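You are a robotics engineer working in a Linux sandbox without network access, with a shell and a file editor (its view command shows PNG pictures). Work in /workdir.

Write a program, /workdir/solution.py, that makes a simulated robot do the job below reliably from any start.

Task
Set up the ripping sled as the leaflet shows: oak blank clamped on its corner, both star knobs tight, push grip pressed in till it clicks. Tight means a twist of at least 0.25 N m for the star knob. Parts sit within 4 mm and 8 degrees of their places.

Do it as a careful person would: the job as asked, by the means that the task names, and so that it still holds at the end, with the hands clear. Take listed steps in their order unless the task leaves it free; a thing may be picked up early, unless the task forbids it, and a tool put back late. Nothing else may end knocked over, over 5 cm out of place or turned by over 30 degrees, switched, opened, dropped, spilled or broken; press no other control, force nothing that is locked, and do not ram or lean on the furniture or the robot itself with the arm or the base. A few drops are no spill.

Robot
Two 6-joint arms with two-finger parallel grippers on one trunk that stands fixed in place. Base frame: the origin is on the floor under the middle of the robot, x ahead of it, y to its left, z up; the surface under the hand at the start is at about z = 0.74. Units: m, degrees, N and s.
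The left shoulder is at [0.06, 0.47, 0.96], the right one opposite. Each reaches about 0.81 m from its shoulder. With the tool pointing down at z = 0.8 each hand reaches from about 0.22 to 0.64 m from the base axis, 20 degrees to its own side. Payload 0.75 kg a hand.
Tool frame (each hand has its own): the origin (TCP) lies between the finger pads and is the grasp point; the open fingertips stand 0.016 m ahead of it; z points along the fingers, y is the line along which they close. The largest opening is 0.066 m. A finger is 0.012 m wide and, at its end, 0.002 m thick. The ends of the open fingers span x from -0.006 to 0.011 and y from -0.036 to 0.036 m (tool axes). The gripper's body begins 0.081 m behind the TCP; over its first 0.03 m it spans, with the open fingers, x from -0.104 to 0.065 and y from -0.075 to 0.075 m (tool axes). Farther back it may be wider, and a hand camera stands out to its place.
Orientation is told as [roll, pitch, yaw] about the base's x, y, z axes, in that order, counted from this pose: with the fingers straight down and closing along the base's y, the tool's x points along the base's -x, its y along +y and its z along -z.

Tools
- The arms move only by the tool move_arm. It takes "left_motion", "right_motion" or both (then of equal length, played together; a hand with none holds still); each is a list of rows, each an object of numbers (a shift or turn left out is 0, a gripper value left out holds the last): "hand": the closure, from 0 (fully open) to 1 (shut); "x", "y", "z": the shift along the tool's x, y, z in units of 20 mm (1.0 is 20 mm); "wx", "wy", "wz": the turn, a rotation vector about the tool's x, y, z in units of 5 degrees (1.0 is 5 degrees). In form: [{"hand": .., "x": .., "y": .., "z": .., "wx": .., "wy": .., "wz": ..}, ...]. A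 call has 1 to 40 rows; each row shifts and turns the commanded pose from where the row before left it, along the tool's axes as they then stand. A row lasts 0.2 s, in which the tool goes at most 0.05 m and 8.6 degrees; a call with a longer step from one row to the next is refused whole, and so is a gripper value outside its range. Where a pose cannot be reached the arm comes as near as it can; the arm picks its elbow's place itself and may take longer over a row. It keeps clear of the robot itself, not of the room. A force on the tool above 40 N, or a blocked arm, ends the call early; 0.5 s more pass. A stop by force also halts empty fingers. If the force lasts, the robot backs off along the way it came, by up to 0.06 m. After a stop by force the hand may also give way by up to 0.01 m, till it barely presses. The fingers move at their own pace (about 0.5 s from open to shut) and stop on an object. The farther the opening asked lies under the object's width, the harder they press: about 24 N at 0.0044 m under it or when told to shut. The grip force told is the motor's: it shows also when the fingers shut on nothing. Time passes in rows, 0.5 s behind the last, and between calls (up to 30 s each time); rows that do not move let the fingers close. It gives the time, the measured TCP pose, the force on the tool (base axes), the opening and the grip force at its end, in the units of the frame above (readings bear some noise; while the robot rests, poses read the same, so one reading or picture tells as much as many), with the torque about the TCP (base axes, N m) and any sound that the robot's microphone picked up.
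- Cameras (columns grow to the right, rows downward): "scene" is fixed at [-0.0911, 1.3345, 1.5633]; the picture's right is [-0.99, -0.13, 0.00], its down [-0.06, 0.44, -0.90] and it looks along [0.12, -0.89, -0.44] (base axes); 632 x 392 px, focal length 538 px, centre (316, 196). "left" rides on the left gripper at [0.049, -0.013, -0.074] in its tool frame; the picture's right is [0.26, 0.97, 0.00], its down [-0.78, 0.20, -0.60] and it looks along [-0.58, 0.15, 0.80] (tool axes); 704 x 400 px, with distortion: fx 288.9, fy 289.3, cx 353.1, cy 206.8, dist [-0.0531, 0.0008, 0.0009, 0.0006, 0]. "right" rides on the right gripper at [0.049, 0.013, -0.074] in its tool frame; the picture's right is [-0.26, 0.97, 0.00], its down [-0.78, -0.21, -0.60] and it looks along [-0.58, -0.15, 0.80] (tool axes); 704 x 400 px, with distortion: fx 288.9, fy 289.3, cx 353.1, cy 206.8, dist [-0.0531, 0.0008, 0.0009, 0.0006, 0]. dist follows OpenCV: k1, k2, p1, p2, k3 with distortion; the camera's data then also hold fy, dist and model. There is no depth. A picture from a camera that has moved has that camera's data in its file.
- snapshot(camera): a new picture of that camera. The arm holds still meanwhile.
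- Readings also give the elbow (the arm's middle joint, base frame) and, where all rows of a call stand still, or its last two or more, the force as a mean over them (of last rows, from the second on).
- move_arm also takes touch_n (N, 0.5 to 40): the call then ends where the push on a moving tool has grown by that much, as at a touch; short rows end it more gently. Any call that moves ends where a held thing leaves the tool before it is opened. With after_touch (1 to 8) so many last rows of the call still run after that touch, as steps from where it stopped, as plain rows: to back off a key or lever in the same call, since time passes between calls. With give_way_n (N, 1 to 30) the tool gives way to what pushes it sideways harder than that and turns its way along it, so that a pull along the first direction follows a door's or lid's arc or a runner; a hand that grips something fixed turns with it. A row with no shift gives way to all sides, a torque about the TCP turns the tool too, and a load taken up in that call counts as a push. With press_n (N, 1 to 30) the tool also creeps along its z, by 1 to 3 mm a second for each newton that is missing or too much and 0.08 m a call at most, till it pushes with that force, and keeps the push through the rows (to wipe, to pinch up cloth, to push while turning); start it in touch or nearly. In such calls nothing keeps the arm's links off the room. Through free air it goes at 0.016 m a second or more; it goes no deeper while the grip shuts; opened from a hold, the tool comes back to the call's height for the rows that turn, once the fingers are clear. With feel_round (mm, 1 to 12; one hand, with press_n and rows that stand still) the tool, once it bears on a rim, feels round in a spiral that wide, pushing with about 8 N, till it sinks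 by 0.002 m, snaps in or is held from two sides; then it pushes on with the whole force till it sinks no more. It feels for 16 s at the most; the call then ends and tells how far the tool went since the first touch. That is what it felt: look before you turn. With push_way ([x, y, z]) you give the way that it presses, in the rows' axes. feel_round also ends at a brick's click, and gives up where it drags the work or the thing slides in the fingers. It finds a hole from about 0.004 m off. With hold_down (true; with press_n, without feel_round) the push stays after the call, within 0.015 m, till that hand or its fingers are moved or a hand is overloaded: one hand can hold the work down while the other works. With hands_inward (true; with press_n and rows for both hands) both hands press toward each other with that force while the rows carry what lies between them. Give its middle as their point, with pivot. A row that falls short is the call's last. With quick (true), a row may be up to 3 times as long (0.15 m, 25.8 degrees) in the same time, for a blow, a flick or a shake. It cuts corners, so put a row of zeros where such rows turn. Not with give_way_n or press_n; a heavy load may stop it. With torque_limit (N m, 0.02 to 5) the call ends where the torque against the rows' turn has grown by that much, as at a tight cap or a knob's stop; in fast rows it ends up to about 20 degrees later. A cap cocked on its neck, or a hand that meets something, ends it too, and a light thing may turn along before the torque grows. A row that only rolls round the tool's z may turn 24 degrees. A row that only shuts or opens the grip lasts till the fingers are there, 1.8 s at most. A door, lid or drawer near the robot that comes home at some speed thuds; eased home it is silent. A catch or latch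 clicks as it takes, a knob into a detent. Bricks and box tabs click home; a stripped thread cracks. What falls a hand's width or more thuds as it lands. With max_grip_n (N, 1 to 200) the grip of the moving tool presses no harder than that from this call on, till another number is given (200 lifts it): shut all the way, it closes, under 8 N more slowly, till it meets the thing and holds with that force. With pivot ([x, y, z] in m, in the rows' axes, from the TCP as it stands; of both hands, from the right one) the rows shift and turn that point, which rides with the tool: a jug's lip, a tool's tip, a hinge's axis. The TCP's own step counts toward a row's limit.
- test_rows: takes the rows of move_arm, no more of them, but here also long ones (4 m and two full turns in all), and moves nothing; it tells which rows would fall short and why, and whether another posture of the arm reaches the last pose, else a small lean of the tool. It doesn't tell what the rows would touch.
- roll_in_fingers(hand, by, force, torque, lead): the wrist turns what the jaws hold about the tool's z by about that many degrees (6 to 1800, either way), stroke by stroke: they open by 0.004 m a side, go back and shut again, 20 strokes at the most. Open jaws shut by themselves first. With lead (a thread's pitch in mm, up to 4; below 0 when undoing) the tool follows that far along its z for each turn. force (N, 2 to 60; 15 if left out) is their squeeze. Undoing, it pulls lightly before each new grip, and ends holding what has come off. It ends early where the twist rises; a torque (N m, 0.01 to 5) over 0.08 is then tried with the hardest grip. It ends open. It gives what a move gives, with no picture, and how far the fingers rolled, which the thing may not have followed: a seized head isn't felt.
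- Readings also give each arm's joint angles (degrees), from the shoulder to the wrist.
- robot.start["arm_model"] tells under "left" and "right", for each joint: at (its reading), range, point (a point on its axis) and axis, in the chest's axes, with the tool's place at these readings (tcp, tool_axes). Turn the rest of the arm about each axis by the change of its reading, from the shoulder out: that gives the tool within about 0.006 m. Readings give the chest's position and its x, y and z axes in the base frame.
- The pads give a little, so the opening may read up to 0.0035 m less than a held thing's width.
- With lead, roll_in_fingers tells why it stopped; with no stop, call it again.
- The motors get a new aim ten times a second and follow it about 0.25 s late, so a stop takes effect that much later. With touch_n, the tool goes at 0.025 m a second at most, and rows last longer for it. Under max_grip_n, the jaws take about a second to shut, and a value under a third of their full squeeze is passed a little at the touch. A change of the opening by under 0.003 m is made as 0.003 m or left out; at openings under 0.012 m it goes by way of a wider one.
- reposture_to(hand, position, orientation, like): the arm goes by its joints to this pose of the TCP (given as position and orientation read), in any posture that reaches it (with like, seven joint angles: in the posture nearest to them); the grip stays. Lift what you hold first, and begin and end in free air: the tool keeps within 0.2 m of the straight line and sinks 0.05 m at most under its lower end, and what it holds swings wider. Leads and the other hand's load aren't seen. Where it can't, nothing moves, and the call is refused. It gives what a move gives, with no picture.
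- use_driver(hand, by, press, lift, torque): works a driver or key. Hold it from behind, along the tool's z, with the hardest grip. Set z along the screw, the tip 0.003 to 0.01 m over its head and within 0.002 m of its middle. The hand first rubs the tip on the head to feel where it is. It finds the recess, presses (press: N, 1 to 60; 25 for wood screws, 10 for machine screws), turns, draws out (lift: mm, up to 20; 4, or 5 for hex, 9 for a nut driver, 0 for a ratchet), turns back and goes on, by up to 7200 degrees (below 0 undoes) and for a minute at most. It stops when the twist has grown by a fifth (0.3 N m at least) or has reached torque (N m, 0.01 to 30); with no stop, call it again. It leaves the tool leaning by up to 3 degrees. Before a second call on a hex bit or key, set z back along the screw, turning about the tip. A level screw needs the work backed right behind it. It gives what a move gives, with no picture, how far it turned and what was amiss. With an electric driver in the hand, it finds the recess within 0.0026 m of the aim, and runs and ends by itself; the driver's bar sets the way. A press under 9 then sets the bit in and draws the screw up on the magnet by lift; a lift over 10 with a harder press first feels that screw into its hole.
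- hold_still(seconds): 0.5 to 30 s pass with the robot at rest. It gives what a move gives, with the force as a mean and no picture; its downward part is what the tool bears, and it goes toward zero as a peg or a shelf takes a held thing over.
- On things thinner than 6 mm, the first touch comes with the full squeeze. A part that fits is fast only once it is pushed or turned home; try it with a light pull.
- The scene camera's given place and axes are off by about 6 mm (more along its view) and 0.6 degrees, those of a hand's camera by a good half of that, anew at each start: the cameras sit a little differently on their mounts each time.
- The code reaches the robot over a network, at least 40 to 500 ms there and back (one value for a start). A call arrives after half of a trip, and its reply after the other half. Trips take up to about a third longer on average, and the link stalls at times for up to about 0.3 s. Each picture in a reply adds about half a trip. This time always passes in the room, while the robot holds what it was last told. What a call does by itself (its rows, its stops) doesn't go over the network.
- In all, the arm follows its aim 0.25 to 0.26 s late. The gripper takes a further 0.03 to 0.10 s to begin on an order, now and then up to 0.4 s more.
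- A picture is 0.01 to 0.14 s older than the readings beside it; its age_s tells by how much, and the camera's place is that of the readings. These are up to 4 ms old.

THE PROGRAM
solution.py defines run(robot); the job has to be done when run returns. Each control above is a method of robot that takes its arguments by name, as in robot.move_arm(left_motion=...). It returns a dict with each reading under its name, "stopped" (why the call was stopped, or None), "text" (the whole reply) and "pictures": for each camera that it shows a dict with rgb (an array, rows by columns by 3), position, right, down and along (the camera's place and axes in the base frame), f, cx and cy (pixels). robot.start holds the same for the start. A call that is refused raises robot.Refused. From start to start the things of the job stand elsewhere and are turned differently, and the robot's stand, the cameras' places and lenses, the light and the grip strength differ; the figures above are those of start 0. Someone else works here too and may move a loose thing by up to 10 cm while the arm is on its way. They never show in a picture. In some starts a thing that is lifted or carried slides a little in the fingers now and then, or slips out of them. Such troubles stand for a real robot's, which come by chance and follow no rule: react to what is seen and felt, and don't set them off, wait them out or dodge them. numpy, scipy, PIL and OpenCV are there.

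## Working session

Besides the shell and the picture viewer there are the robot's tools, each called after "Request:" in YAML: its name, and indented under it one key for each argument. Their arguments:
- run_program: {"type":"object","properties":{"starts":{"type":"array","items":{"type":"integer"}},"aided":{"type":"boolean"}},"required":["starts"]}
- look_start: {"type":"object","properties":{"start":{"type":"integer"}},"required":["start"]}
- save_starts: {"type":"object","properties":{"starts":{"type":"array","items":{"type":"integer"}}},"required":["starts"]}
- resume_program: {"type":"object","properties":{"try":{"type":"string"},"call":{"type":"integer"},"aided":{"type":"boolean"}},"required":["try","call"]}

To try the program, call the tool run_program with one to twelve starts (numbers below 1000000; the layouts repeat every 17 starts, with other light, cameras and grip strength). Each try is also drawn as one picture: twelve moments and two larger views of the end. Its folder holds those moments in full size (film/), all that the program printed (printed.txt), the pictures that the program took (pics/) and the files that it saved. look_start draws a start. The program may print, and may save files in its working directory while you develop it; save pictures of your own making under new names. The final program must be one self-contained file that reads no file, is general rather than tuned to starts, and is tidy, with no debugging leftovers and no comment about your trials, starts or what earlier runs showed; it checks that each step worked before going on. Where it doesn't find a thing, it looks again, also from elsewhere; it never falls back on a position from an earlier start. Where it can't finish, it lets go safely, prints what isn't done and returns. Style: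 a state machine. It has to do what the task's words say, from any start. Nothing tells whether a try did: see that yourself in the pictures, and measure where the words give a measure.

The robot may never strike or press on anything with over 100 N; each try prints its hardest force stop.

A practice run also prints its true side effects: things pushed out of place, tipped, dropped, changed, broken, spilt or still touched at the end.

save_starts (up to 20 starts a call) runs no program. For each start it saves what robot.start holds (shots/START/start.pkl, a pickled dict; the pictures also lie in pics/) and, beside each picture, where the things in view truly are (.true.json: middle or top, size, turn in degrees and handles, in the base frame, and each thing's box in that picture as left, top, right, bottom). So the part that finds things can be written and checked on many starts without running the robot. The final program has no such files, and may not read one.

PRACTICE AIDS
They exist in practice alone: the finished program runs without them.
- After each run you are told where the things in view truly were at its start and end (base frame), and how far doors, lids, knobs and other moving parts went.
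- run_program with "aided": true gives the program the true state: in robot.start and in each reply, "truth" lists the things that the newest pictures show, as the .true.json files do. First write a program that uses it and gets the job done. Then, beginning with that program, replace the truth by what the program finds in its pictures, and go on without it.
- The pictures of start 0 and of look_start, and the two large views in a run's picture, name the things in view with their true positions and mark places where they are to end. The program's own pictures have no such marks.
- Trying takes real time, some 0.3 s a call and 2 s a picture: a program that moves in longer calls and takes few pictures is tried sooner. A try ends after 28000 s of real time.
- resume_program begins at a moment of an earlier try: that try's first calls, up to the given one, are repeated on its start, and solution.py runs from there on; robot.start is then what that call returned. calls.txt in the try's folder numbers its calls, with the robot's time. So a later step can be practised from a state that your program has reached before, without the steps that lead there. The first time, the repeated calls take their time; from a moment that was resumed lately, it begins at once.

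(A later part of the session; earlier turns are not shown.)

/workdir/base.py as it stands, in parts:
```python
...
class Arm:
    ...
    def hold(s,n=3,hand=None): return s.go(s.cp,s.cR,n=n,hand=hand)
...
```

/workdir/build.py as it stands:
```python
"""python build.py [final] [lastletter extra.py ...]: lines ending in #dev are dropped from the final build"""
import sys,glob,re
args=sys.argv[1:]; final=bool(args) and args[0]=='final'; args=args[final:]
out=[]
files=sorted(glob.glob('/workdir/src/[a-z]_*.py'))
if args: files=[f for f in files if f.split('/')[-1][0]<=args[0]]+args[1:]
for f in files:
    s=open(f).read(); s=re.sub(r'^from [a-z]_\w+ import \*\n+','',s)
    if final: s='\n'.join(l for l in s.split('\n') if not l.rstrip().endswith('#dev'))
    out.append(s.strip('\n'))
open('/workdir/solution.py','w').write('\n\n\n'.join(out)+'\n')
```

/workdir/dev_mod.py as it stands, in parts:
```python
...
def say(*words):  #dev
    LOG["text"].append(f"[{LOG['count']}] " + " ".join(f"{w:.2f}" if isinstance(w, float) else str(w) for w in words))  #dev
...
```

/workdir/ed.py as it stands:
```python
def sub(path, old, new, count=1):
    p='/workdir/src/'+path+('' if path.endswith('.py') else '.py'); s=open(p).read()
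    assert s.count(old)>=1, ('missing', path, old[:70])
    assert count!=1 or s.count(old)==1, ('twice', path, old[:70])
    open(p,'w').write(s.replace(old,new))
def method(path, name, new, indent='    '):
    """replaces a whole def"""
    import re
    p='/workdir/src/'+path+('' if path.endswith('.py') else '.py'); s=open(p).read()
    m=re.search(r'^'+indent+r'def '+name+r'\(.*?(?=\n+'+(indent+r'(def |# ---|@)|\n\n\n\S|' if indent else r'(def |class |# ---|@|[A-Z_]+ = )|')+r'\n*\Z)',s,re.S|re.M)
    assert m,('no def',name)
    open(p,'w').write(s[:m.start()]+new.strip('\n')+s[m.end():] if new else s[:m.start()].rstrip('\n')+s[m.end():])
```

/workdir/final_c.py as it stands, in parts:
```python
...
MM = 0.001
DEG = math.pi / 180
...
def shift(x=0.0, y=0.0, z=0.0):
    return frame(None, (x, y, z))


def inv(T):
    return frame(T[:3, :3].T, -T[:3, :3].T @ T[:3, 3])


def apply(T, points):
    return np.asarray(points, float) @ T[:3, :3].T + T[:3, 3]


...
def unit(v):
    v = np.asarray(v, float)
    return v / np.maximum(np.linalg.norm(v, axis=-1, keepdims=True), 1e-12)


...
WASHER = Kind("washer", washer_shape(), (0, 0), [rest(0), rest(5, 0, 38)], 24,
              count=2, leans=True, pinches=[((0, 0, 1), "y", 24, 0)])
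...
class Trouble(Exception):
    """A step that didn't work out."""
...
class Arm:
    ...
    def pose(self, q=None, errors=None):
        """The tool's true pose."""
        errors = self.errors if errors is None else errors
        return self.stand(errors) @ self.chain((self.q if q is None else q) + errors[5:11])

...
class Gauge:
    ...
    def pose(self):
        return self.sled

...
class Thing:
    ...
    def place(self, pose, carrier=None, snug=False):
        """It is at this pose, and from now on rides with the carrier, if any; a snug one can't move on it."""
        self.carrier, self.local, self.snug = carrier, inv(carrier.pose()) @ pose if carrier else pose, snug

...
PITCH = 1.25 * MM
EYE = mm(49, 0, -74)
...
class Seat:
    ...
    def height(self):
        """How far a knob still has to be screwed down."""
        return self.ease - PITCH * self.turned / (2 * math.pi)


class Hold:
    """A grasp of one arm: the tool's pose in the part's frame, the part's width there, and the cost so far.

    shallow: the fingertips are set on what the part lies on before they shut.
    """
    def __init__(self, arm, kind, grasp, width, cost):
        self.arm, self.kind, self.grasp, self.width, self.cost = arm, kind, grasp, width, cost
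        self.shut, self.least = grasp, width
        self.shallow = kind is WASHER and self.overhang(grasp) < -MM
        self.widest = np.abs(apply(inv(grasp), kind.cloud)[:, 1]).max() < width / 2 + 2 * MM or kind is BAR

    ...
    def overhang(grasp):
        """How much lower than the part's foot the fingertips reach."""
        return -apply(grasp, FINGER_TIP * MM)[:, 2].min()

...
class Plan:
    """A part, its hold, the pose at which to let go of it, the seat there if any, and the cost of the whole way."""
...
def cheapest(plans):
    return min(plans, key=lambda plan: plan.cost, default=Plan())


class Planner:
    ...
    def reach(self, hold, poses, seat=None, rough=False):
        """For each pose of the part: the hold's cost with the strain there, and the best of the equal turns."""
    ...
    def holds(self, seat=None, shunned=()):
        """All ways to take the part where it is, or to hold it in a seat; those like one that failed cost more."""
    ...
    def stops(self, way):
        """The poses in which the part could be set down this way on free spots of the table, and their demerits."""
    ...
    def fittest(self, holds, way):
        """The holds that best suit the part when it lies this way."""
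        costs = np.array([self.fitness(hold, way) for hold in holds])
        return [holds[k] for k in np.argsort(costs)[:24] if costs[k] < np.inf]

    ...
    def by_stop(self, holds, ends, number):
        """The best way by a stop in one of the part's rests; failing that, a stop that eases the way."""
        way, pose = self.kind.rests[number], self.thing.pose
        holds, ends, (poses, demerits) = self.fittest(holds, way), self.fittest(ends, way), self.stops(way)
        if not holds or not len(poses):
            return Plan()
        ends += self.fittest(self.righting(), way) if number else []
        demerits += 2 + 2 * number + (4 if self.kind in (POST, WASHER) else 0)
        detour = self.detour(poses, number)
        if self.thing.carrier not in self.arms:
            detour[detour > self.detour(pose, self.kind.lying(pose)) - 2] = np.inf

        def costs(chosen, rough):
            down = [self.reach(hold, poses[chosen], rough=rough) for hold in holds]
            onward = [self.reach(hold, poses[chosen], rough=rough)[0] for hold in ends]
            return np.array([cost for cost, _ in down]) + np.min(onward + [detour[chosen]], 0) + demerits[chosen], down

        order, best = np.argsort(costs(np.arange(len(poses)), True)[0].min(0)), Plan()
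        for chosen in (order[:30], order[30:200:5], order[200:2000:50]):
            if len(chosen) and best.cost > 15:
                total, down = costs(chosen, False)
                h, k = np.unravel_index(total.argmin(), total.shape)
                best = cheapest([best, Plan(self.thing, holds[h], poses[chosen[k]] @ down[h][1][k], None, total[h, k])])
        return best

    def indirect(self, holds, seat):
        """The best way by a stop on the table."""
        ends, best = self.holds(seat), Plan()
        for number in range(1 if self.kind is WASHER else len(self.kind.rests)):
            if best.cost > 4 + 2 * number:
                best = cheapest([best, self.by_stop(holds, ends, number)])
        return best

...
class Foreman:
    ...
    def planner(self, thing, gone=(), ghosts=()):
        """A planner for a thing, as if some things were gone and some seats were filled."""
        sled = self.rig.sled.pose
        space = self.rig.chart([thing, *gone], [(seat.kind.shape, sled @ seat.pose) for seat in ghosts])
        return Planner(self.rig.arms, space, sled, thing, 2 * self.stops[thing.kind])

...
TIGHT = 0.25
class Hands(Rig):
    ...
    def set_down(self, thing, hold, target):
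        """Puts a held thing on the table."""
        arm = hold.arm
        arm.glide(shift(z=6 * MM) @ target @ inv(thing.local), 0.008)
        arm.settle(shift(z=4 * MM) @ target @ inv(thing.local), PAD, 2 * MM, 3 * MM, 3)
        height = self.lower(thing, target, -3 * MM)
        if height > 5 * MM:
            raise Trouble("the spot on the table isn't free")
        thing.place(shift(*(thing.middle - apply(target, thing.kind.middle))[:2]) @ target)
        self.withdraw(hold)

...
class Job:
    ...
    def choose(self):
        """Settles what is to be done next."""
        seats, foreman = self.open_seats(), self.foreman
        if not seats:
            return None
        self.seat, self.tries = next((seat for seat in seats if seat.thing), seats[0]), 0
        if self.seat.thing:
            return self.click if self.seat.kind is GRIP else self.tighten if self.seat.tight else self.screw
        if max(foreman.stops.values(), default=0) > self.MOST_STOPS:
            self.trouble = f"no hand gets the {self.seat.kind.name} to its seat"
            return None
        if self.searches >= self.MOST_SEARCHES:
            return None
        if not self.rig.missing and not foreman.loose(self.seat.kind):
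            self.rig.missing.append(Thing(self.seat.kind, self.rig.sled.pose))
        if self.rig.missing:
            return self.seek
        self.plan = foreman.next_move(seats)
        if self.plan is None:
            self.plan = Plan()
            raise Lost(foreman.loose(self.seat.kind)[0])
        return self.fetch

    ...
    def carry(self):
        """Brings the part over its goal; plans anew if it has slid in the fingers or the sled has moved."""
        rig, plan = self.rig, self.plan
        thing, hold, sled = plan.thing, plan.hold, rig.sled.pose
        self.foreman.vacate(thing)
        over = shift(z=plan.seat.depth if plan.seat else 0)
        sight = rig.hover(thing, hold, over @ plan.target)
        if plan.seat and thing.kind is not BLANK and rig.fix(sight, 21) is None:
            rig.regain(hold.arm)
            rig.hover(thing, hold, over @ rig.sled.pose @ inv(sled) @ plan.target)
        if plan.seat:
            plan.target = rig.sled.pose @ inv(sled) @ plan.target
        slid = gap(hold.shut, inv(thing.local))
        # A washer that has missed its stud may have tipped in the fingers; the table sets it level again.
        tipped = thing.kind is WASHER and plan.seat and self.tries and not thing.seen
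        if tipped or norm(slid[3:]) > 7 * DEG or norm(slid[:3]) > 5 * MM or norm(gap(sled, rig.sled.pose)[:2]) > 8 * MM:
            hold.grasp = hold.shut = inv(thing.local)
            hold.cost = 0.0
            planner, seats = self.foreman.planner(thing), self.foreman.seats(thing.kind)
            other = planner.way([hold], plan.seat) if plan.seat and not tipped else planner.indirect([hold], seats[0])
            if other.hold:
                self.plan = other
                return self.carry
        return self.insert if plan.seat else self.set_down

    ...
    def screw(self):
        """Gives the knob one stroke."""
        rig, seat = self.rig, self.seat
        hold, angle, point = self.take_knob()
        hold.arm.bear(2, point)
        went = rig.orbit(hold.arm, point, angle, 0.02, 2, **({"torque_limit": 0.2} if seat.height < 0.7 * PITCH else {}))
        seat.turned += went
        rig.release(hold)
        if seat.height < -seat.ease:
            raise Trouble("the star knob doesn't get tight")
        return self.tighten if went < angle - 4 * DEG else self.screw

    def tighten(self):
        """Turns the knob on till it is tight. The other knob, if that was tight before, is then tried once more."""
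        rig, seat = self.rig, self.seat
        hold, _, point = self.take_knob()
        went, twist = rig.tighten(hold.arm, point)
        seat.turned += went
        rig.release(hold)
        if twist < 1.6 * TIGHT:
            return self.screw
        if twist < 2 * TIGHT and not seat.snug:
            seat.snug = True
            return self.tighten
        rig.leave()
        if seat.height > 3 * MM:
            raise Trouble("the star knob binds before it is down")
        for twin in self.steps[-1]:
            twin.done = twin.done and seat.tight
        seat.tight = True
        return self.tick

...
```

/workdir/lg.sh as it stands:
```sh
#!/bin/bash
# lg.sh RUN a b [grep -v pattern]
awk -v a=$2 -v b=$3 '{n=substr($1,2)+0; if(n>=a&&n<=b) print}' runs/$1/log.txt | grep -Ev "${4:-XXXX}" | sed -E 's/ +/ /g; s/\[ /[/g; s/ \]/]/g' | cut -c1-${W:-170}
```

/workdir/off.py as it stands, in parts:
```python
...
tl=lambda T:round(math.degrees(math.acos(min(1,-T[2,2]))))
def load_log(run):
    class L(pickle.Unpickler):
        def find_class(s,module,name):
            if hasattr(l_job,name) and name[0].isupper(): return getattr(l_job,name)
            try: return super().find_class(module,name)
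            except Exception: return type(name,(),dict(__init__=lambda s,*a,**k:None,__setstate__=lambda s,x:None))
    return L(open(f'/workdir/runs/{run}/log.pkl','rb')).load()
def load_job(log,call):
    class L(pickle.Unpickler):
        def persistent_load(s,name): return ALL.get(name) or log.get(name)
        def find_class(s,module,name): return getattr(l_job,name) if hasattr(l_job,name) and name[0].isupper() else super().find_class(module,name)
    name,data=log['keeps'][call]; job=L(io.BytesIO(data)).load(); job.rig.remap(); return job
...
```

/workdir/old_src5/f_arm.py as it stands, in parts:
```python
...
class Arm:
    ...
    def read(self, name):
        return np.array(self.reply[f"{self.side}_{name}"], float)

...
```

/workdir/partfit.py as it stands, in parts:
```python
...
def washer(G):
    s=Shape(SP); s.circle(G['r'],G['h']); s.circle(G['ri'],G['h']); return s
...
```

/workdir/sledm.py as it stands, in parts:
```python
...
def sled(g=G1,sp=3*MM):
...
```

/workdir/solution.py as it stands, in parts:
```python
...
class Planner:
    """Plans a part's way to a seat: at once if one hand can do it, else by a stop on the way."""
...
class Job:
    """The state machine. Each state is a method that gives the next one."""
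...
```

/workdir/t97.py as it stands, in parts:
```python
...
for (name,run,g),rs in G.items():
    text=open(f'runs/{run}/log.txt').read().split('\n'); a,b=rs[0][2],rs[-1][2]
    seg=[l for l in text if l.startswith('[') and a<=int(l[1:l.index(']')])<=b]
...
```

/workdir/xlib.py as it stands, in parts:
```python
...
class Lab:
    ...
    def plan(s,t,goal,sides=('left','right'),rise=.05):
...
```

View /workdir/v/a.png

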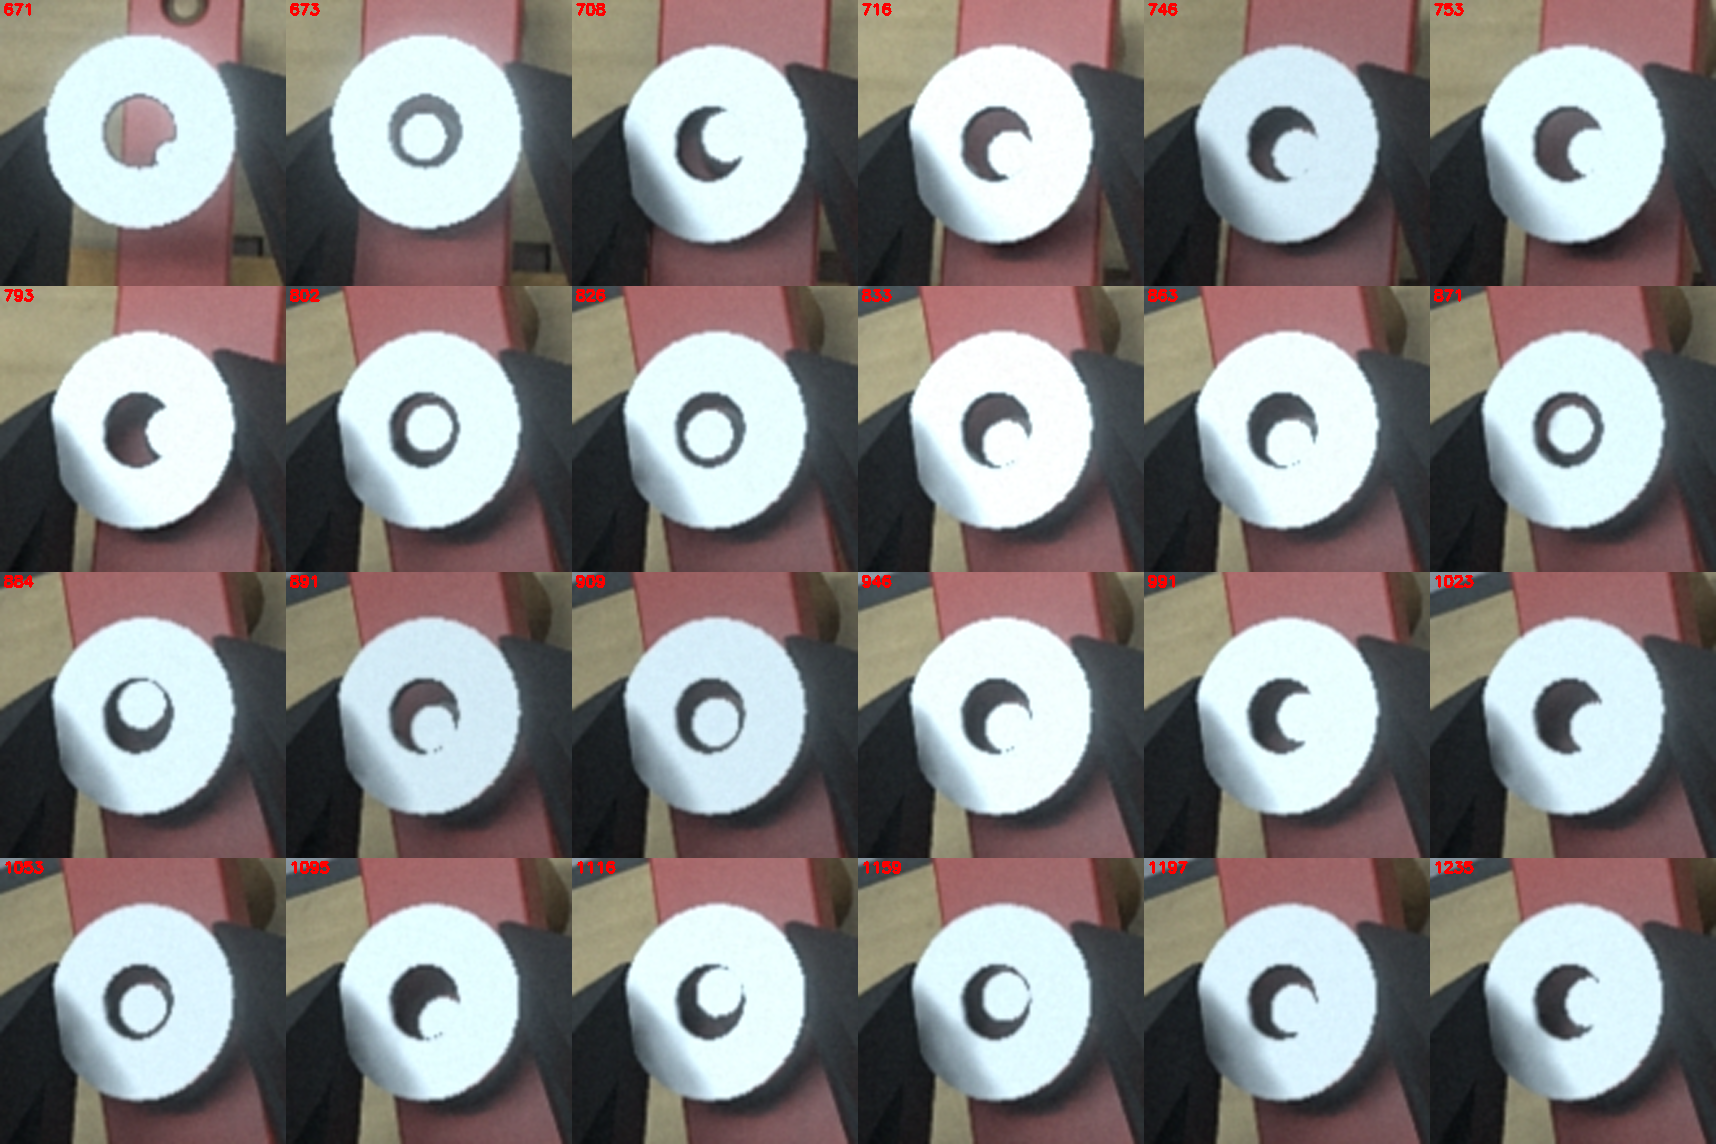

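```bash
cd /workdir && cat > e9.py <<'E'
from ed import *
sub('i_plan', '''        return self.ease - PITCH * self.turned / (2 * math.pi)
''', '''        return self.ease - PITCH * self.turned / (2 * math.pi)

    @property
    def down(self):
        """Whether a knob has had enough turns to bear on its washer."""
        return self.tight or self.height < -0.2 * PITCH
''')
sub('l_job', "self.tighten if self.seat.tight else self.screw", "self.tighten if self.seat.down else self.screw")
sub('l_job', '''        if seat.height < -seat.ease:
            raise Trouble("the star knob doesn't get tight")
        return self.tighten if went < angle - 4 * DEG else self.screw''', '''        return self.tighten if seat.down or went < angle - 4 * DEG else self.screw''')
sub('l_job', '''        if twist < 1.6 * TIGHT:
            return self.screw
''', '''        if twist < 1.6 * TIGHT and seat.height < -0.7 * PITCH:
            raise Trouble("the star knob doesn't get tight")
        if twist < 1.6 * TIGHT:
            return self.tighten if seat.down else self.screw
''')
sub('l_job', '''        # A washer that has missed its stud may have tipped in the fingers; the table sets it level again.
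        tipped = thing.kind is WASHER and plan.seat and self.tries and not thing.seen
''', '''        # A washer that has missed its stud may have tipped or slid in the fingers; the table sets it level again.
        tipped = thing.kind is WASHER and plan.seat and self.tries > (1 if thing.seen else 0)
''')
sub('i_plan', '''        holds, ends, (poses, demerits) = self.fittest(holds, way), self.fittest(ends, way), self.stops(way)
''', '''        # A washer that is held above the fingertips sinks the last millimetres when they open.
        pinched = self.kind is WASHER and self.thing.carrier in self.arms
        above = shift(z=max(holds[0].overhang(holds[0].shut) + 2.5 * MM, 0) if pinched else 0)
        holds, ends, (poses, demerits) = self.fittest(holds, above @ way), self.fittest(ends, way), self.stops(way)
''')
sub('i_plan', "down = [self.reach(hold, poses[chosen], rough=rough) for hold in holds]", "down = [self.reach(hold, above @ poses[chosen], rough=rough) for hold in holds]")
sub('i_plan', '''                best = cheapest([best, Plan(self.thing, holds[h], poses[chosen[k]] @ down[h][1][k], None, total[h, k])])''',
 '''                target = above @ poses[chosen[k]] @ down[h][1][k]
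                best = cheapest([best, Plan(self.thing, holds[h], target, None, total[h, k])])''')
sub('k_hands', '''        thing.place(shift(*(thing.middle - apply(target, thing.kind.middle))[:2]) @ target)
''', '''        sinks = target[2, 3] - self.table if thing.kind is WASHER else 0
        thing.place(shift(*(thing.middle - apply(target, thing.kind.middle))[:2], -sinks) @ target)
''')
E
./py e9.py && cat > t103.py <<'E'
from off import *
import glob,re
for run in sys.argv[1:]:
    log=load_log(run); txt=open(f'runs/{run}/log.txt').read().split('\n')
    w=False
    for l in txt:
        if 'PLAN' in l: w='washer' in l
        if w and 'INSERT t' in l:
            call=int(l[1:l.index(']')]); w=False
            job=load_job(log,call); p=job.plan; th,hold=p.thing,p.hold
            g=inv(th.local); facing=unit(apply(g,EYE)-WASHER.middle)[2]
            hold.grasp=hold.shut=g; hold.cost=0.
            t=time.time(); o=job.foreman.planner(th).indirect([hold],p.seat)
            print(run,call,'tilt',tl(th.pose@g),'off-normal',round(math.degrees(math.acos(abs(facing)))),'overhang',round(hold.overhang(g)/MM,1),'plan',o.cost if o.hold is None else (round(float(o.cost),1),o.target[:3,3]/MM,tl(o.target@g)),'table',round(job.rig.table/MM,1),round(time.time()-t,1),flush=True)
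E
(./py t103.py 056_start202 056_start201 056_start204 055_start200 > v/o1.txt 2>&1 &  ./py t103.py 047_start185 050_start190 044_start168 055_start197 > v/o2.txt 2>&1; wait); cat v/o1.txt v/o2.txt; cat mkres.py; sed -n 1,28p src/z_dev.py | cut -c1-220
```

```text
056_start202 514 tilt 6 off-normal 36 overhang 2.7 plan (16.4, array([325. , -75. , 746.6]), 8) table 741.4 5.1
056_start202 539 tilt 36 off-normal 6 overhang 6.7 plan (19.9, array([325. , -50. , 750.6]), 35) table 741.4 5.0
056_start201 681 tilt 12 off-normal 16 overhang 4.4 plan (18.9, array([325. , -75. , 745.9]), 11) table 739.0 4.7
056_start201 714 tilt 42 off-normal 16 overhang 5.0 plan (18.4, array([350. , 150. , 746.6]), 44) table 739.0 5.4
056_start204 551 tilt 1 off-normal 27 overhang 3.6 plan (16.2, array([ 325. , -225. ,  745.3]), 0) table 739.2 5.3
056_start204 585 tilt 23 off-normal 4 overhang 4.7 plan (16.8, array([300. ,  50. , 746.4]), 24) table 739.2 6.4
055_start200 613 tilt 1 off-normal 29 overhang 2.8 plan (16.2, array([ 350., -250.,  744.]), 1) table 738.7 4.4
055_start200 646 tilt 23 off-normal 3 overhang 5.8 plan (23.3, array([ 350., -250.,  747.]), 24) table 738.7 4.1
047_start185 575 tilt 1 off-normal 31 overhang 3.9 plan (16.2, array([325. , -75. , 747.1]), 3) table 740.7 5.1
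047_start185 606 tilt 30 off-normal 2 overhang 6.0 plan (19.4, array([325. , -50. , 749.2]), 30) table 740.7 5.6
050_start190 641 tilt 5 off-normal 22 overhang 5.4 plan (16.8, array([ 375. , -250. ,  747.1]), 6) table 739.2 4.3
050_start190 680 tilt 30 off-normal 2 overhang 6.2 plan (30.6, array([ 375. , -250. ,  747.9]), 30) table 739.2 2.9
044_start168 536 tilt 5 off-normal 31 overhang 3.1 plan (16.3, array([ 325. , -150. ,  745.5]), 3) table 739.8 4.7
044_start168 569 tilt 30 off-normal 2 overhang 6.2 plan (19.6, array([325. , -75. , 748.5]), 30) table 739.8 4.9
055_start197 574 tilt 18 off-normal 10 overhang 4.3 plan (19.6, array([ 350. , -125. ,  747.1]), 18) table 740.3 4.6
055_start197 639 tilt 42 off-normal 71 overhang 1.9 plan (19.0, array([350. , 150. , 744.7]), 45) table 740.3 6.2
055_start197 793 tilt 6 off-normal 23 overhang 0.4 plan (16.6, array([325. , 125. , 743.2]), 5) table 740.3 7.4
"""mkres.py RUN:call[:state] ... [-- extra code] -> x8.py, builds solution.py"""
import sys,pickle,os,re,subprocess
os.makedirs('v/ck',exist_ok=True); names=[]; args=sys.argv[1:]; extra=''
if '--' in args: extra=args[-1]; args=args[:args.index('--')]
for a in args:
    run,call,*state=a.split(':'); call=int(call); name=f'{run}_{call}'; names.append(name)
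    log=pickle.load(open(f'runs/{run}/log.pkl','rb')); st,data=log['keeps'][call]
    line=[l for l in log['text'] if re.match(rf'\[{call}\] [A-Z_]+ t \d+',l)][-1]
    pickle.dump(dict(clutter=log['clutter'],bare=log['bare'],call=call,state=state[0] if state else st,data=data,clock=float(line.split()[-1])),open(f'v/ck/{name}.pkl','wb')); print(name,st,line)
open('x8.py','w').write(f'RESUME = {names}  #dev\n{extra}\n')
subprocess.run(['python','build.py','z','x8.py'])
import pickle, io, time, traceback, os  #dev
ALL = {kind.name: kind for kind in KINDS + [SLED]}  #dev
RESUME = None  #dev
def PATCH(job):  #dev
    for seat in sum(job.steps, []): seat.__dict__.setdefault("misses", 0)  #dev
    job.foreman.__dict__.setdefault("removals", 0)  #dev
    for thing in job.rig.things: thing.__dict__.setdefault("seen", True)  #dev
    if job.plan.hold: job.plan.hold.__dict__.setdefault("shallow", False)  #dev
    if not hasattr(job.rig, "missing"): job.rig.missing = [Thing(job.missed[0], shift(*job.missed[1]) @ shift(*-job.missed[0].middle))] if job.missed else []  #dev
class Saver(pickle.Pickler):  #dev
    def persistent_id(self, o):  #dev
        if isinstance(o, Kind): return o.name  #dev
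        if isinstance(o, (Space, Trouble, Sight)): return "none"  #dev
        if isinstance(o, dict) and "pictures" in o: return "reply"  #dev
        if o is LOG["robot"]: return "robot"  #dev
        if o is LOG.get("clutter") or o is LOG.get("bare"): return "clutter" if o is LOG["clutter"] else "bare"  #dev
class Loader(pickle.Unpickler):  #dev
    def persistent_load(self, name): return ALL.get(name) or LOG.get(name)  #dev
    def find_class(self, module, name): return globals()[name] if name in globals() and name[0].isupper() else super().find_class(module, name)  #dev
def flat(o):  #dev
    return type(o).__name__, o.__dict__  #dev
def rebuild(name):  #dev
    return globals()[name].__new__(globals()[name])  #dev
def keep(job, state):  #dev
    import sys, types  #dev
    module = sys.modules.setdefault(Job.__module__, types.ModuleType(Job.__module__)); module.__dict__.update({k: v for k, v in globals().items() if isinstance(v, type)})  #dev
    LOG["clutter"], LOG["bare"] = job.rig.clutter, job.rig.bare  #dev
    f = io.BytesIO(); Saver(f).dump(job); LOG.setdefault("keeps", {})[LOG["count"]] = (state.__name__, f.getvalue())  #dev
```

```bash
cd /workdir && cat > x8.py <<'E'
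_insert = Job.insert  #dev
def insert(self):  #dev
    plan = self.plan  #dev
    if plan.thing.kind is WASHER and not getattr(plan.thing, "forced", 0):  #dev
        plan.thing.forced, self.tries = 1, 2; say("FORCED")  #dev
        return self.carry  #dev
    return _insert(self)  #dev
Job.insert = insert  #dev
_stroke = Planner.stroke  #dev
def stroke(self, seat, shunned):  #dev
    if self.sled[0, 3] > 0.52 and seat.pose[1, 3] > 0 and not getattr(seat, "forced", 0):  #dev
        seat.forced = 1; arms = self.arms; self.arms = arms[:1]  #dev
        try:  #dev
            hold, angle = _stroke(self, seat, shunned); say("FORCED STROKE", angle / DEG)  #dev
            return hold, 60 * DEG  #dev
        except Trouble:  #dev
            self.arms = arms  #dev
    return _stroke(self, seat, shunned)  #dev
Planner.stroke = stroke  #dev
E
python build.py z x8.py && python -c "import solution" && ./py lint.py && tail -30 solution.py | cut -c1-120 | head -12; grep -n "^_insert" solution.py
```

```text
unused ['rebuild', 'persistent_load', 'persistent_id', 'os']
unknown attrs ['BINS', 'CELL', 'FAR', 'LAYER', 'LIFT', 'MOST_REMOVALS', 'MOST_SEARCHES', 'MOST_STATES', 'MOST_STOPS', 'MOST_TROUBLES', 'SCATTER', 'X', '__dict__']
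long lines []
        job = Loader(io.BytesIO(old["data"])).load(); PATCH(job); job.rig.remap(); state = getattr(job, old["state"]); s
    try:  #dev
        job.run(state)  #dev
    except Exception:  #dev
        say("CRASH", traceback.format_exc())  #dev
    finally:  #dev
        say("END cpu", round(time.process_time() - t0), "t", round(LOG.get("clock", 0)))  #dev
        del LOG["robot"], LOG["reply"]; pickle.dump(LOG, open("log.pkl", "wb")); open("log.txt", "w").write("\n".join(LO
        print("\n".join(line[:150] for line in LOG["text"] if any(w in line for w in ("TROUBLE", "END", "NOT IN", "REFUS


_insert = Job.insert  #dev
3018:_insert = Job.insert  #dev
```

Request:
run_program:
  starts: [207,211]

```text
start 207: the program ran to its end; ended at 2304 s after 1321 calls; force stops 0; side effects: none; picture: runs/058_start207/film.png
truly, at the start (base frame, m): vee block middle [0.507, 0.344, 0.755], turned 71.0 degrees; end stop middle [0.383, 0.112, 0.766], turned -74.0 degrees; heel post middle [0.474, -0.408, 0.777], turned 2.0 degrees; clamp bar middle [0.531, 0.258, 0.748], turned -52.0 degrees; washer middle [0.382, -0.362, 0.753], turned -85.0 degrees; vee block middle [0.471, 0.131, 0.755], turned -92.0 degrees; end stop middle [0.417, 0.19, 0.766], turned 136.0 degrees; heel post middle [0.356, -0.137, 0.777], turned 100.0 degrees; clamp bar middle [0.656, 0.204, 0.748], turned -57.0 degrees; washer middle [0.434, -0.362, 0.753], turned -95.0 degrees; short oak blank middle [0.416, -0.169, 0.755], turned -84.0 degrees; star knob middle [0.571, -0.287, 0.751], turned -95.0 degrees; star knob middle [0.498, -0.303, 0.751], turned 48.0 degrees; push grip middle [0.713, -0.284, 0.755], turned -21.0 degrees; ripping sled middle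 [0.542, -0.075, 0.79], turned -90.0 degrees
truly, at the end (base frame, m): vee block middle [0.505, -0.013, 0.768], turned -92.0 degrees; end stop middle [0.497, -0.211, 0.773], turned -92.0 degrees; heel post middle [0.58, -0.016, 0.785], turned -77.0 degrees; clamp bar middle [0.542, -0.015, 0.818], turned -92.0 degrees; washer middle [0.547, -0.015, 0.827], turned 169.0 degrees; vee block middle [0.5, -0.153, 0.768], turned 88.0 degrees; end stop middle [0.507, 0.046, 0.773], turned -92.0 degrees; heel post middle [0.575, -0.156, 0.785], turned 83.0 degrees; clamp bar middle [0.537, -0.155, 0.818], turned -92.0 degrees; washer middle [0.541, -0.155, 0.827], turned 111.0 degrees; short oak blank middle [0.502, -0.084, 0.79], turned 88.0 degrees; star knob middle [0.546, -0.014, 0.84], turned -145.0 degrees; star knob middle [0.541, -0.154, 0.84], turned 146.0 degrees; push grip middle [0.572, -0.085, 0.787], turned -136.0 degrees; rubber ring middle [0.588, 0.4, 0.744], turned -90.0 degrees; rubber ring middle [0.588, 0.332, 0.744], turned -90.0 degrees
The sled is set up.
[125]    SLID vee block 0.87 212 [-0.2  0.1  5.4  0.4 -0.2  0.2] [0.6, 0.87, 0.87, 0.6]
[855]    TWIST 0.71 after 10.42 in all 2235.21
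[1281]    TWIST 0.44 after 47.77 in all 2263.33
[1299]    TWIST 0.53 after 6.09 in all 2269.42
[1317]    TWIST 0.57 after 8.35 in all 2243.56
[1321] END cpu 138 t 2304

start 211: the program ran to its end; ended at 2145 s after 1209 calls; force stops 0; side effects: none; picture: runs/058_start211/film.png
truly, at the start (base frame, m): vee block middle [0.563, 0.169, 0.755], turned 105.0 degrees; end stop middle [0.489, 0.151, 0.766], turned 89.0 degrees; heel post middle [0.68, -0.137, 0.777], turned 50.0 degrees; clamp bar middle [0.632, 0.201, 0.748], turned 11.0 degrees; washer middle [0.322, -0.31, 0.753], turned -90.0 degrees; vee block middle [0.365, 0.269, 0.755], turned 70.0 degrees; end stop middle [0.427, 0.177, 0.766], turned -26.0 degrees; heel post middle [0.623, -0.026, 0.777], turned 104.0 degrees; clamp bar middle [0.539, 0.277, 0.748], turned 128.0 degrees; washer middle [0.374, -0.308, 0.753], turned -93.0 degrees; short oak blank middle [0.332, 0.059, 0.755], turned -73.0 degrees; star knob middle [0.595, -0.245, 0.751], turned -164.0 degrees; star knob middle [0.357, -0.23, 0.751], turned -121.0 degrees; push grip middle [0.661, -0.333, 0.755], turned -36.0 degrees; ripping sled middle [0.492, -0.025, 0.79], turned -90.0 degrees; rubber ring middle [0.538, 0.382, 0.744], turned -90.0 degrees
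truly, at the end (base frame, m): end stop middle [0.46, 0.103, 0.773], turned 89.0 degrees; heel post middle [0.532, -0.098, 0.785], turned 18.0 degrees; clamp bar middle [0.495, -0.098, 0.818], turned -89.0 degrees; washer middle [0.5, 0.042, 0.827], turned 96.0 degrees; end stop middle [0.456, -0.155, 0.773], turned 89.0 degrees; heel post middle [0.534, 0.043, 0.785], turned -166.0 degrees; clamp bar middle [0.496, 0.043, 0.818], turned -91.0 degrees; short oak blank middle [0.458, -0.025, 0.79], turned -91.0 degrees; star knob middle [0.5, 0.043, 0.84], turned 152.0 degrees; push grip middle [0.528, -0.027, 0.787], turned 155.0 degrees; rubber ring middle [0.538, 0.45, 0.744], turned -90.0 degrees; rubber ring middle [0.538, 0.518, 0.744], turned -90.0 degrees; rubber ring middle [0.538, 0.382, 0.744], turned -90.0 degrees; rubber ring middle [0.602, 0.45, 0.744], turned -90.0 degrees; rubber ring middle [0.602, 0.518, 0.744], turned -90.0 degrees; rubber ring middle [0.602, 0.382, 0.744], turned -90.0 degrees
The sled is set up.
[112] TROUBLE stopped in row 6 (left hand): the held thing left the tool; the commanded pose is now the measured one 
[875]    TWIST 0.10 after 48.81 in all 1937.10
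[908]    TWIST 0.53 after 20.73 in all 2212.02
[926]    SLID star knob 0.50 242 [-9.4 -0.  -6.4  0.8 16.2 -1.1] [0.28, 0.49, 0.35, 0.5]
[930]    SLID star knob 0.67 210 [ 12.    0.5  14.2  -0.6 -15.8   1.2] [0.28, 0.67, 0.4, 0.67]
[1130]    TWIST 0.09 after 48.93 in all 1955.51
[1173]    TWIST 0.48 after 45.69 in all 2238.13
[1182]    TWIST 0.52 after 5.31 in all 2243.44
[1205]    TWIST 0.56 after 24.13 in all 2236.15
[1209] END cpu 170 t 2145
```

```bash
cd /workdir; for r in 058_start207 058_start211; do echo $r; grep -E "PLAN washer|FORCED|set down|locate washer|  IN|NOT IN|SEATED. washer|STROKE|REDIP|TROUBLE" runs/$r/log.txt | awk '/PLAN washer/{w=1} w' | sed -E 's/ +/ /g' | cut -c1-140; done; W=150 ./lg.sh 058_start207 1225 1300 "settled|SCREW|grip"
```

```text
058_start207
[517] PLAN washer [ 381.6 -361.3 750.9] right tilt 5 > 6 pad [0. 0. 1.] cost 0.48 to [ 549.3 -143. 824.4]
[520] locate washer 0.88 0.75 104 [ 0.2 0.5 -0. 0. 0. -0. ]
[523] locate washer 0.80 0.74 208 [ 0. -0.1 0.1 -0. -0. -0. ]
[530] FORCED
[532] PLAN washer [ 549.3 -142.6 889.9] right tilt 5 ~ 5 pad [ 1. -0.5 0.6] cost 32.37 to [ 375. -225. 743.7]
[539] set down [-0.7 -0.1 -2.1 0.1 0.2 0.5]
[542] PLAN washer [ 433.2 -361.1 752.1] right tilt 29 > 30 pad [ 0. -0. 1.] cost 2.76 to [548.2 -3.2 824.4]
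[545] locate washer 0.70 0.56 104 [ 0.2 0.1 -0. 0. 0. 0. ]
[548] locate washer 0.74 0.65 208 [-0. 0. 0. 0. 0. -0.]
[553] FORCED
[555] PLAN washer [546.1 -3.5 887.8] right tilt 29 ~ 28 pad [ 0.1 -0.3 -0.7] cost 33.13 to [ 375. -125. 746.5]
[562] set down [ 0.1 0. -2. -0.1 0. 0.1]
[565] PLAN washer [ 375.1 -125. 739.4] right tilt 6 > 6 pad [-0.5 0.1 6.1] cost 7.73 to [ 549. -143.3 824.4]
[568] locate washer 0.93 0.81 104 [-1.1 0.3 -0.1 0. 0. -0. ]
[571] locate washer 0.72 0.64 208 [ 0.2 -0. 0.4 -0. -0. -0. ]
[597] IN [-0.5 -0.8 2.3] [0.1 0. 0.3] enough 6.50
[603] SEATED? washer 0.97 94 [ 0.3 0.5 -0. -0. -0. -0. ] free 0.97 [ 0.3 0.5 -0. -0.2 -0.2 0. ]
[603] PLAN washer [ 374.3 -224.9 739.4] right tilt 30 > 30 pad [-1.3 0.4 7.5] cost 23.27 to [548.5 -2.9 824.4]
[606] locate washer 0.94 0.82 104 [-0.2 -0.1 -0.1 -0. -0. -0. ]
[609] locate washer 0.86 0.77 208 [-0. -0. -0.1 0. -0. -0. ]
[632] IN [-0.5 0.5 2.9] [0.2 0.4 0.1] enough 6.50
[638] SEATED? washer 0.94 97 [-0.4 -0.2 0. 0. 0. -0. ] free 0.95 [-0.4 -0.2 0.2 0.1 0.3 0. ]
[670] STROKE right 150.00 3.65 tilt 24.00
[893] FORCED STROKE 60.00
[893] STROKE left 60.00 8.83 tilt 36.00
058_start211
[568] PLAN washer [ 323.7 -310.4 753.5] right tilt 6 > 6 pad [ 0. -0. 1.] cost 0.29 to [502.9 -95.6 825.9]
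[571] locate washer 0.76 0.65 104 [ 0.5 0.3 -0.1 0. 0. -0. ]
[574] locate washer 0.78 0.72 208 [-0.1 -0.2 0.1 0. 0. -0. ]
[581] FORCED
[583] PLAN washer [501.9 -94.8 889.1] right tilt 6 ~ 6 pad [-0.2 0.1 1.2] cost 18.85 to [350. 50. 744.7]
[589] set down [ 0.8 0.6 -1.9 0.1 0.1 0.5]
[592] PLAN washer [ 375.8 -308.6 753.6] right tilt 5 > 6 pad [-0. -0. 1.] cost 0.24 to [502.7 -95.7 825.9]
[595] locate washer 0.88 0.75 104 [ 0.4 0.2 0. -0. -0. -0. ]
[598] locate washer 0.81 0.73 208 [-0.1 -0. -0.1 0. -0. 0. ]
[603] FORCED
[605] PLAN washer [503.4 -97.3 887.8] right tilt 7 ~ 7 pad [0.2 0. 0.5] cost 18.84 to [350. -75. 745.5]
[611] set down [ 0.6 -0.9 -2.5 -0.5 0.2 -0.3]
[614] PLAN washer [350.4 -76. 741. ] right tilt 0 > 0 pad [0. 0. 5.6] cost 7.56 to [502.1 -95.7 825.9]
[617] locate washer 0.81 0.67 104 [-0.3 -0.8 -0. 0. -0. 0. ]
[620] locate washer 0.80 0.72 208 [ 0.1 -0. -0.3 0. 0. -0. ]
[642] IN [ 0.1 -0.3 3.2] [ 1.6 2.6 -0.3] enough 6.50
[648] SEATED? washer 0.95 94 [ 0.2 0.3 -0. 0. 0. -0. ] free 0.96 [ 0.2 0.3 -0.3 0.7 0.8 -0. ]
[648] PLAN washer [349.2 50.7 741. ] left tilt 12 > 12 pad [-1. 0.3 6.5] cost 9.71 to [502. 44.4 826. ]
[652] locate washer 0.87 0.75 104 [ 0.7 0.4 -0.1 -0. 0. -0. ]
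[655] locate washer 0.71 0.62 208 [-0.2 -0. -0.4 -0. 0. -0. ]
[676] IN [-0.6 0.5 3.3] [ 0. -0.1 0. ] enough 6.50
[682] SEATED? washer 0.97 94 [ 0.4 -0.4 -0. -0. 0. -0. ] free 0.97 [ 0.4 -0.4 -0.2 0. 0.2 0. ]
[710] STROKE right 150.00 3.14 tilt 12.00
[945] STROKE left 120.00 4.55 tilt 30.00
[1228] knob 0.62 244 [0.1 0.2 0.1]
[1235] orbit 59.84 [-0.2 -0. -0.4] [-0.3 1.1 -0.2 0.4 0.4 -0.6] twist 0.11 False
[1235] turned 2096.05
[1239] knob 0.61 242 [-0. 0.1 -0.]
[1246] orbit 60.31 [-0.2 -0.1 -0.3] [-0.2 1. 0. -0.1 0.2 0.1] twist 0.19 False
[1246] turned 2156.36
[1250] knob 0.62 240 [-0.4 -0.8 0.1]
[1257] orbit 59.20 [-0.7 0.3 -0.5] [-0.3 1.3 -0.8 0.3 0.8 -1.2] twist 0.57 False
[1257] turned 2215.56
[1259] TIGHTEN t 2202
[1261] knob 0.63 247 [-0.6 0.6 -0.2]
[1268] orbit 3.00 [-0.3 0.5 -0.6] [-0.1 0.9 0.4 0.9 0.9 -1.] twist 0.50 False
[1269] orbit 3.24 [-0.5 0.2 -0.1] [-0.1 0.8 0.8 0.7 0.7 -1.1] twist 0.44 False
[1270] orbit 3.44 [-0.9 0.4 -0.3] [-0.2 0.9 0.6 0.6 0.9 -0.9] twist 0.37 False
[1271] orbit 3.48 [-0.4 0.3 -0.2] [-0.2 0.7 1. 0.6 0.5 -0.7] twist 0.34 False
[1272] orbit 3.53 [-0.8 0.7 -0.5] [-0.2 0.8 0.9 0.5 0.5 -0.6] twist 0.24 False
[1273] orbit 3.85 [-0.6 0.8 -0.1] [-0.1 0.8 0.9 0.1 0.6 0.1] twist 0.06 False
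[1274] orbit 3.06 [-0.5 0.6 0.1] [-0.2 0.7 1.1 0.6 0.4 -0.9] twist 0.43 False
[1275] orbit 3.18 [-0.2 0.4 -0.5] [-0.2 0.8 0.8 0.4 0.7 -1.1] twist 0.33 False
[1276] orbit 3.40 [-0.3 0.5 -0.1] [-0.2 0.8 1. 0.5 0.5 -1.] twist 0.48 False
[1277] orbit 3.42 [-0.4 0.9 0.2] [-0.2 1.2 0.6 0.4 0.7 -0.8] twist 0.38 False
[1278] orbit 3.38 [-0.3 0.8 -0.5] [-0.1 1.8 0.5 0.2 0.8 -0.8] twist 0.43 False
[1279] orbit 3.76 [0.3 1.1 -0.5] [-0.1 1.9 0.8 0.2 0.3 -0.5] twist 0.18 False
[1280] orbit 3.50 [-1.1 2.3 -4.8] [-0.1 1.7 0.6 0.1 0.3 -0.5] twist 0.06 False
[1281] orbit 3.53 [-0.2 1.1 -0.4] [-0.1 2. 0.7 -0. 0.3 -0.6] twist 0.26 False
[1281] TWIST 0.44 after 47.77 in all 2263.33
[1283] TIGHTEN t 2238
[1287] sled 0.79 131 [-0.3 -4.6 0.5 -0.1 0. 0.1]
[1287] knob 0.82 204 [0.2 0. -0.4]
[1291] knob 0.62 221 [-0.5 0.1 0.3]
[1298] orbit 2.90 [-0.6 0.3 -0.2] [-0.1 0.9 0.7 0.9 0.7 -1.1] twist 0.53 False
[1299] orbit 3.19 [-0.5 0.3 -0.4] [-0.1 0.7 1. 0.6 0.5 -1.] twist 0.53 False
[1299] TWIST 0.53 after 6.09 in all 2269.42
```

```bash
cd /workdir && python build.py final && ./py lint.py; grep -nE "\bsay\(|LOG|#dev|shown\(|keep\(|tell_plan|traceback|open\(|pickle|forced" solution.py; python -c "import solution" && cp solution.py final_d.py && cp -r src old_src21; diff final_c.py final_d.py
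```

```text
unused []
unknown attrs ['BINS', 'CELL', 'FAR', 'LAYER', 'LIFT', 'MOST_REMOVALS', 'MOST_SEARCHES', 'MOST_STATES', 'MOST_STOPS', 'MOST_TROUBLES', 'SCATTER', 'X']
long lines []
1468a1469,1473
>     @property
>     def down(self):
>         """Whether a knob has had enough turns to bear on its washer."""
>         return self.tight or self.height < -0.2 * PITCH
> 
1704c1709,1712
<         holds, ends, (poses, demerits) = self.fittest(holds, way), self.fittest(ends, way), self.stops(way)
---
>         # A washer that is held above the fingertips sinks the last millimetres when they open.
>         pinched = self.kind is WASHER and self.thing.carrier in self.arms
>         above = shift(z=max(holds[0].overhang(holds[0].shut) + 2.5 * MM, 0) if pinched else 0)
>         holds, ends, (poses, demerits) = self.fittest(holds, above @ way), self.fittest(ends, way), self.stops(way)
1714c1722
<             down = [self.reach(hold, poses[chosen], rough=rough) for hold in holds]
---
>             down = [self.reach(hold, above @ poses[chosen], rough=rough) for hold in holds]
1723c1731,1732
<                 best = cheapest([best, Plan(self.thing, holds[h], poses[chosen[k]] @ down[h][1][k], None, total[h, k])])
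---
>                 target = above @ poses[chosen[k]] @ down[h][1][k]
>                 best = cheapest([best, Plan(self.thing, holds[h], target, None, total[h, k])])
2455c2464,2465
<         thing.place(shift(*(thing.middle - apply(target, thing.kind.middle))[:2]) @ target)
---
>         sinks = target[2, 3] - self.table if thing.kind is WASHER else 0
>         thing.place(shift(*(thing.middle - apply(target, thing.kind.middle))[:2], -sinks) @ target)
2680c2690
<             return self.click if self.seat.kind is GRIP else self.tighten if self.seat.tight else self.screw
---
>             return self.click if self.seat.kind is GRIP else self.tighten if self.seat.down else self.screw
2729,2730c2739,2740
<         # A washer that has missed its stud may have tipped in the fingers; the table sets it level again.
<         tipped = thing.kind is WASHER and plan.seat and self.tries and not thing.seen
---
>         # A washer that has missed its stud may have tipped or slid in the fingers; the table sets it level again.
>         tipped = thing.kind is WASHER and plan.seat and self.tries > (1 if thing.seen else 0)
2806,2808c2816
<         if seat.height < -seat.ease:
<             raise Trouble("the star knob doesn't get tight")
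<         return self.tighten if went < angle - 4 * DEG else self.screw
---
>         return self.tighten if seat.down or went < angle - 4 * DEG else self.screw
2816a2825,2826
>         if twist < 1.6 * TIGHT and seat.height < -0.7 * PITCH:
>             raise Trouble("the star knob doesn't get tight")
2818c2828
<             return self.screw
---
>             return self.tighten if seat.down else self.screw
```

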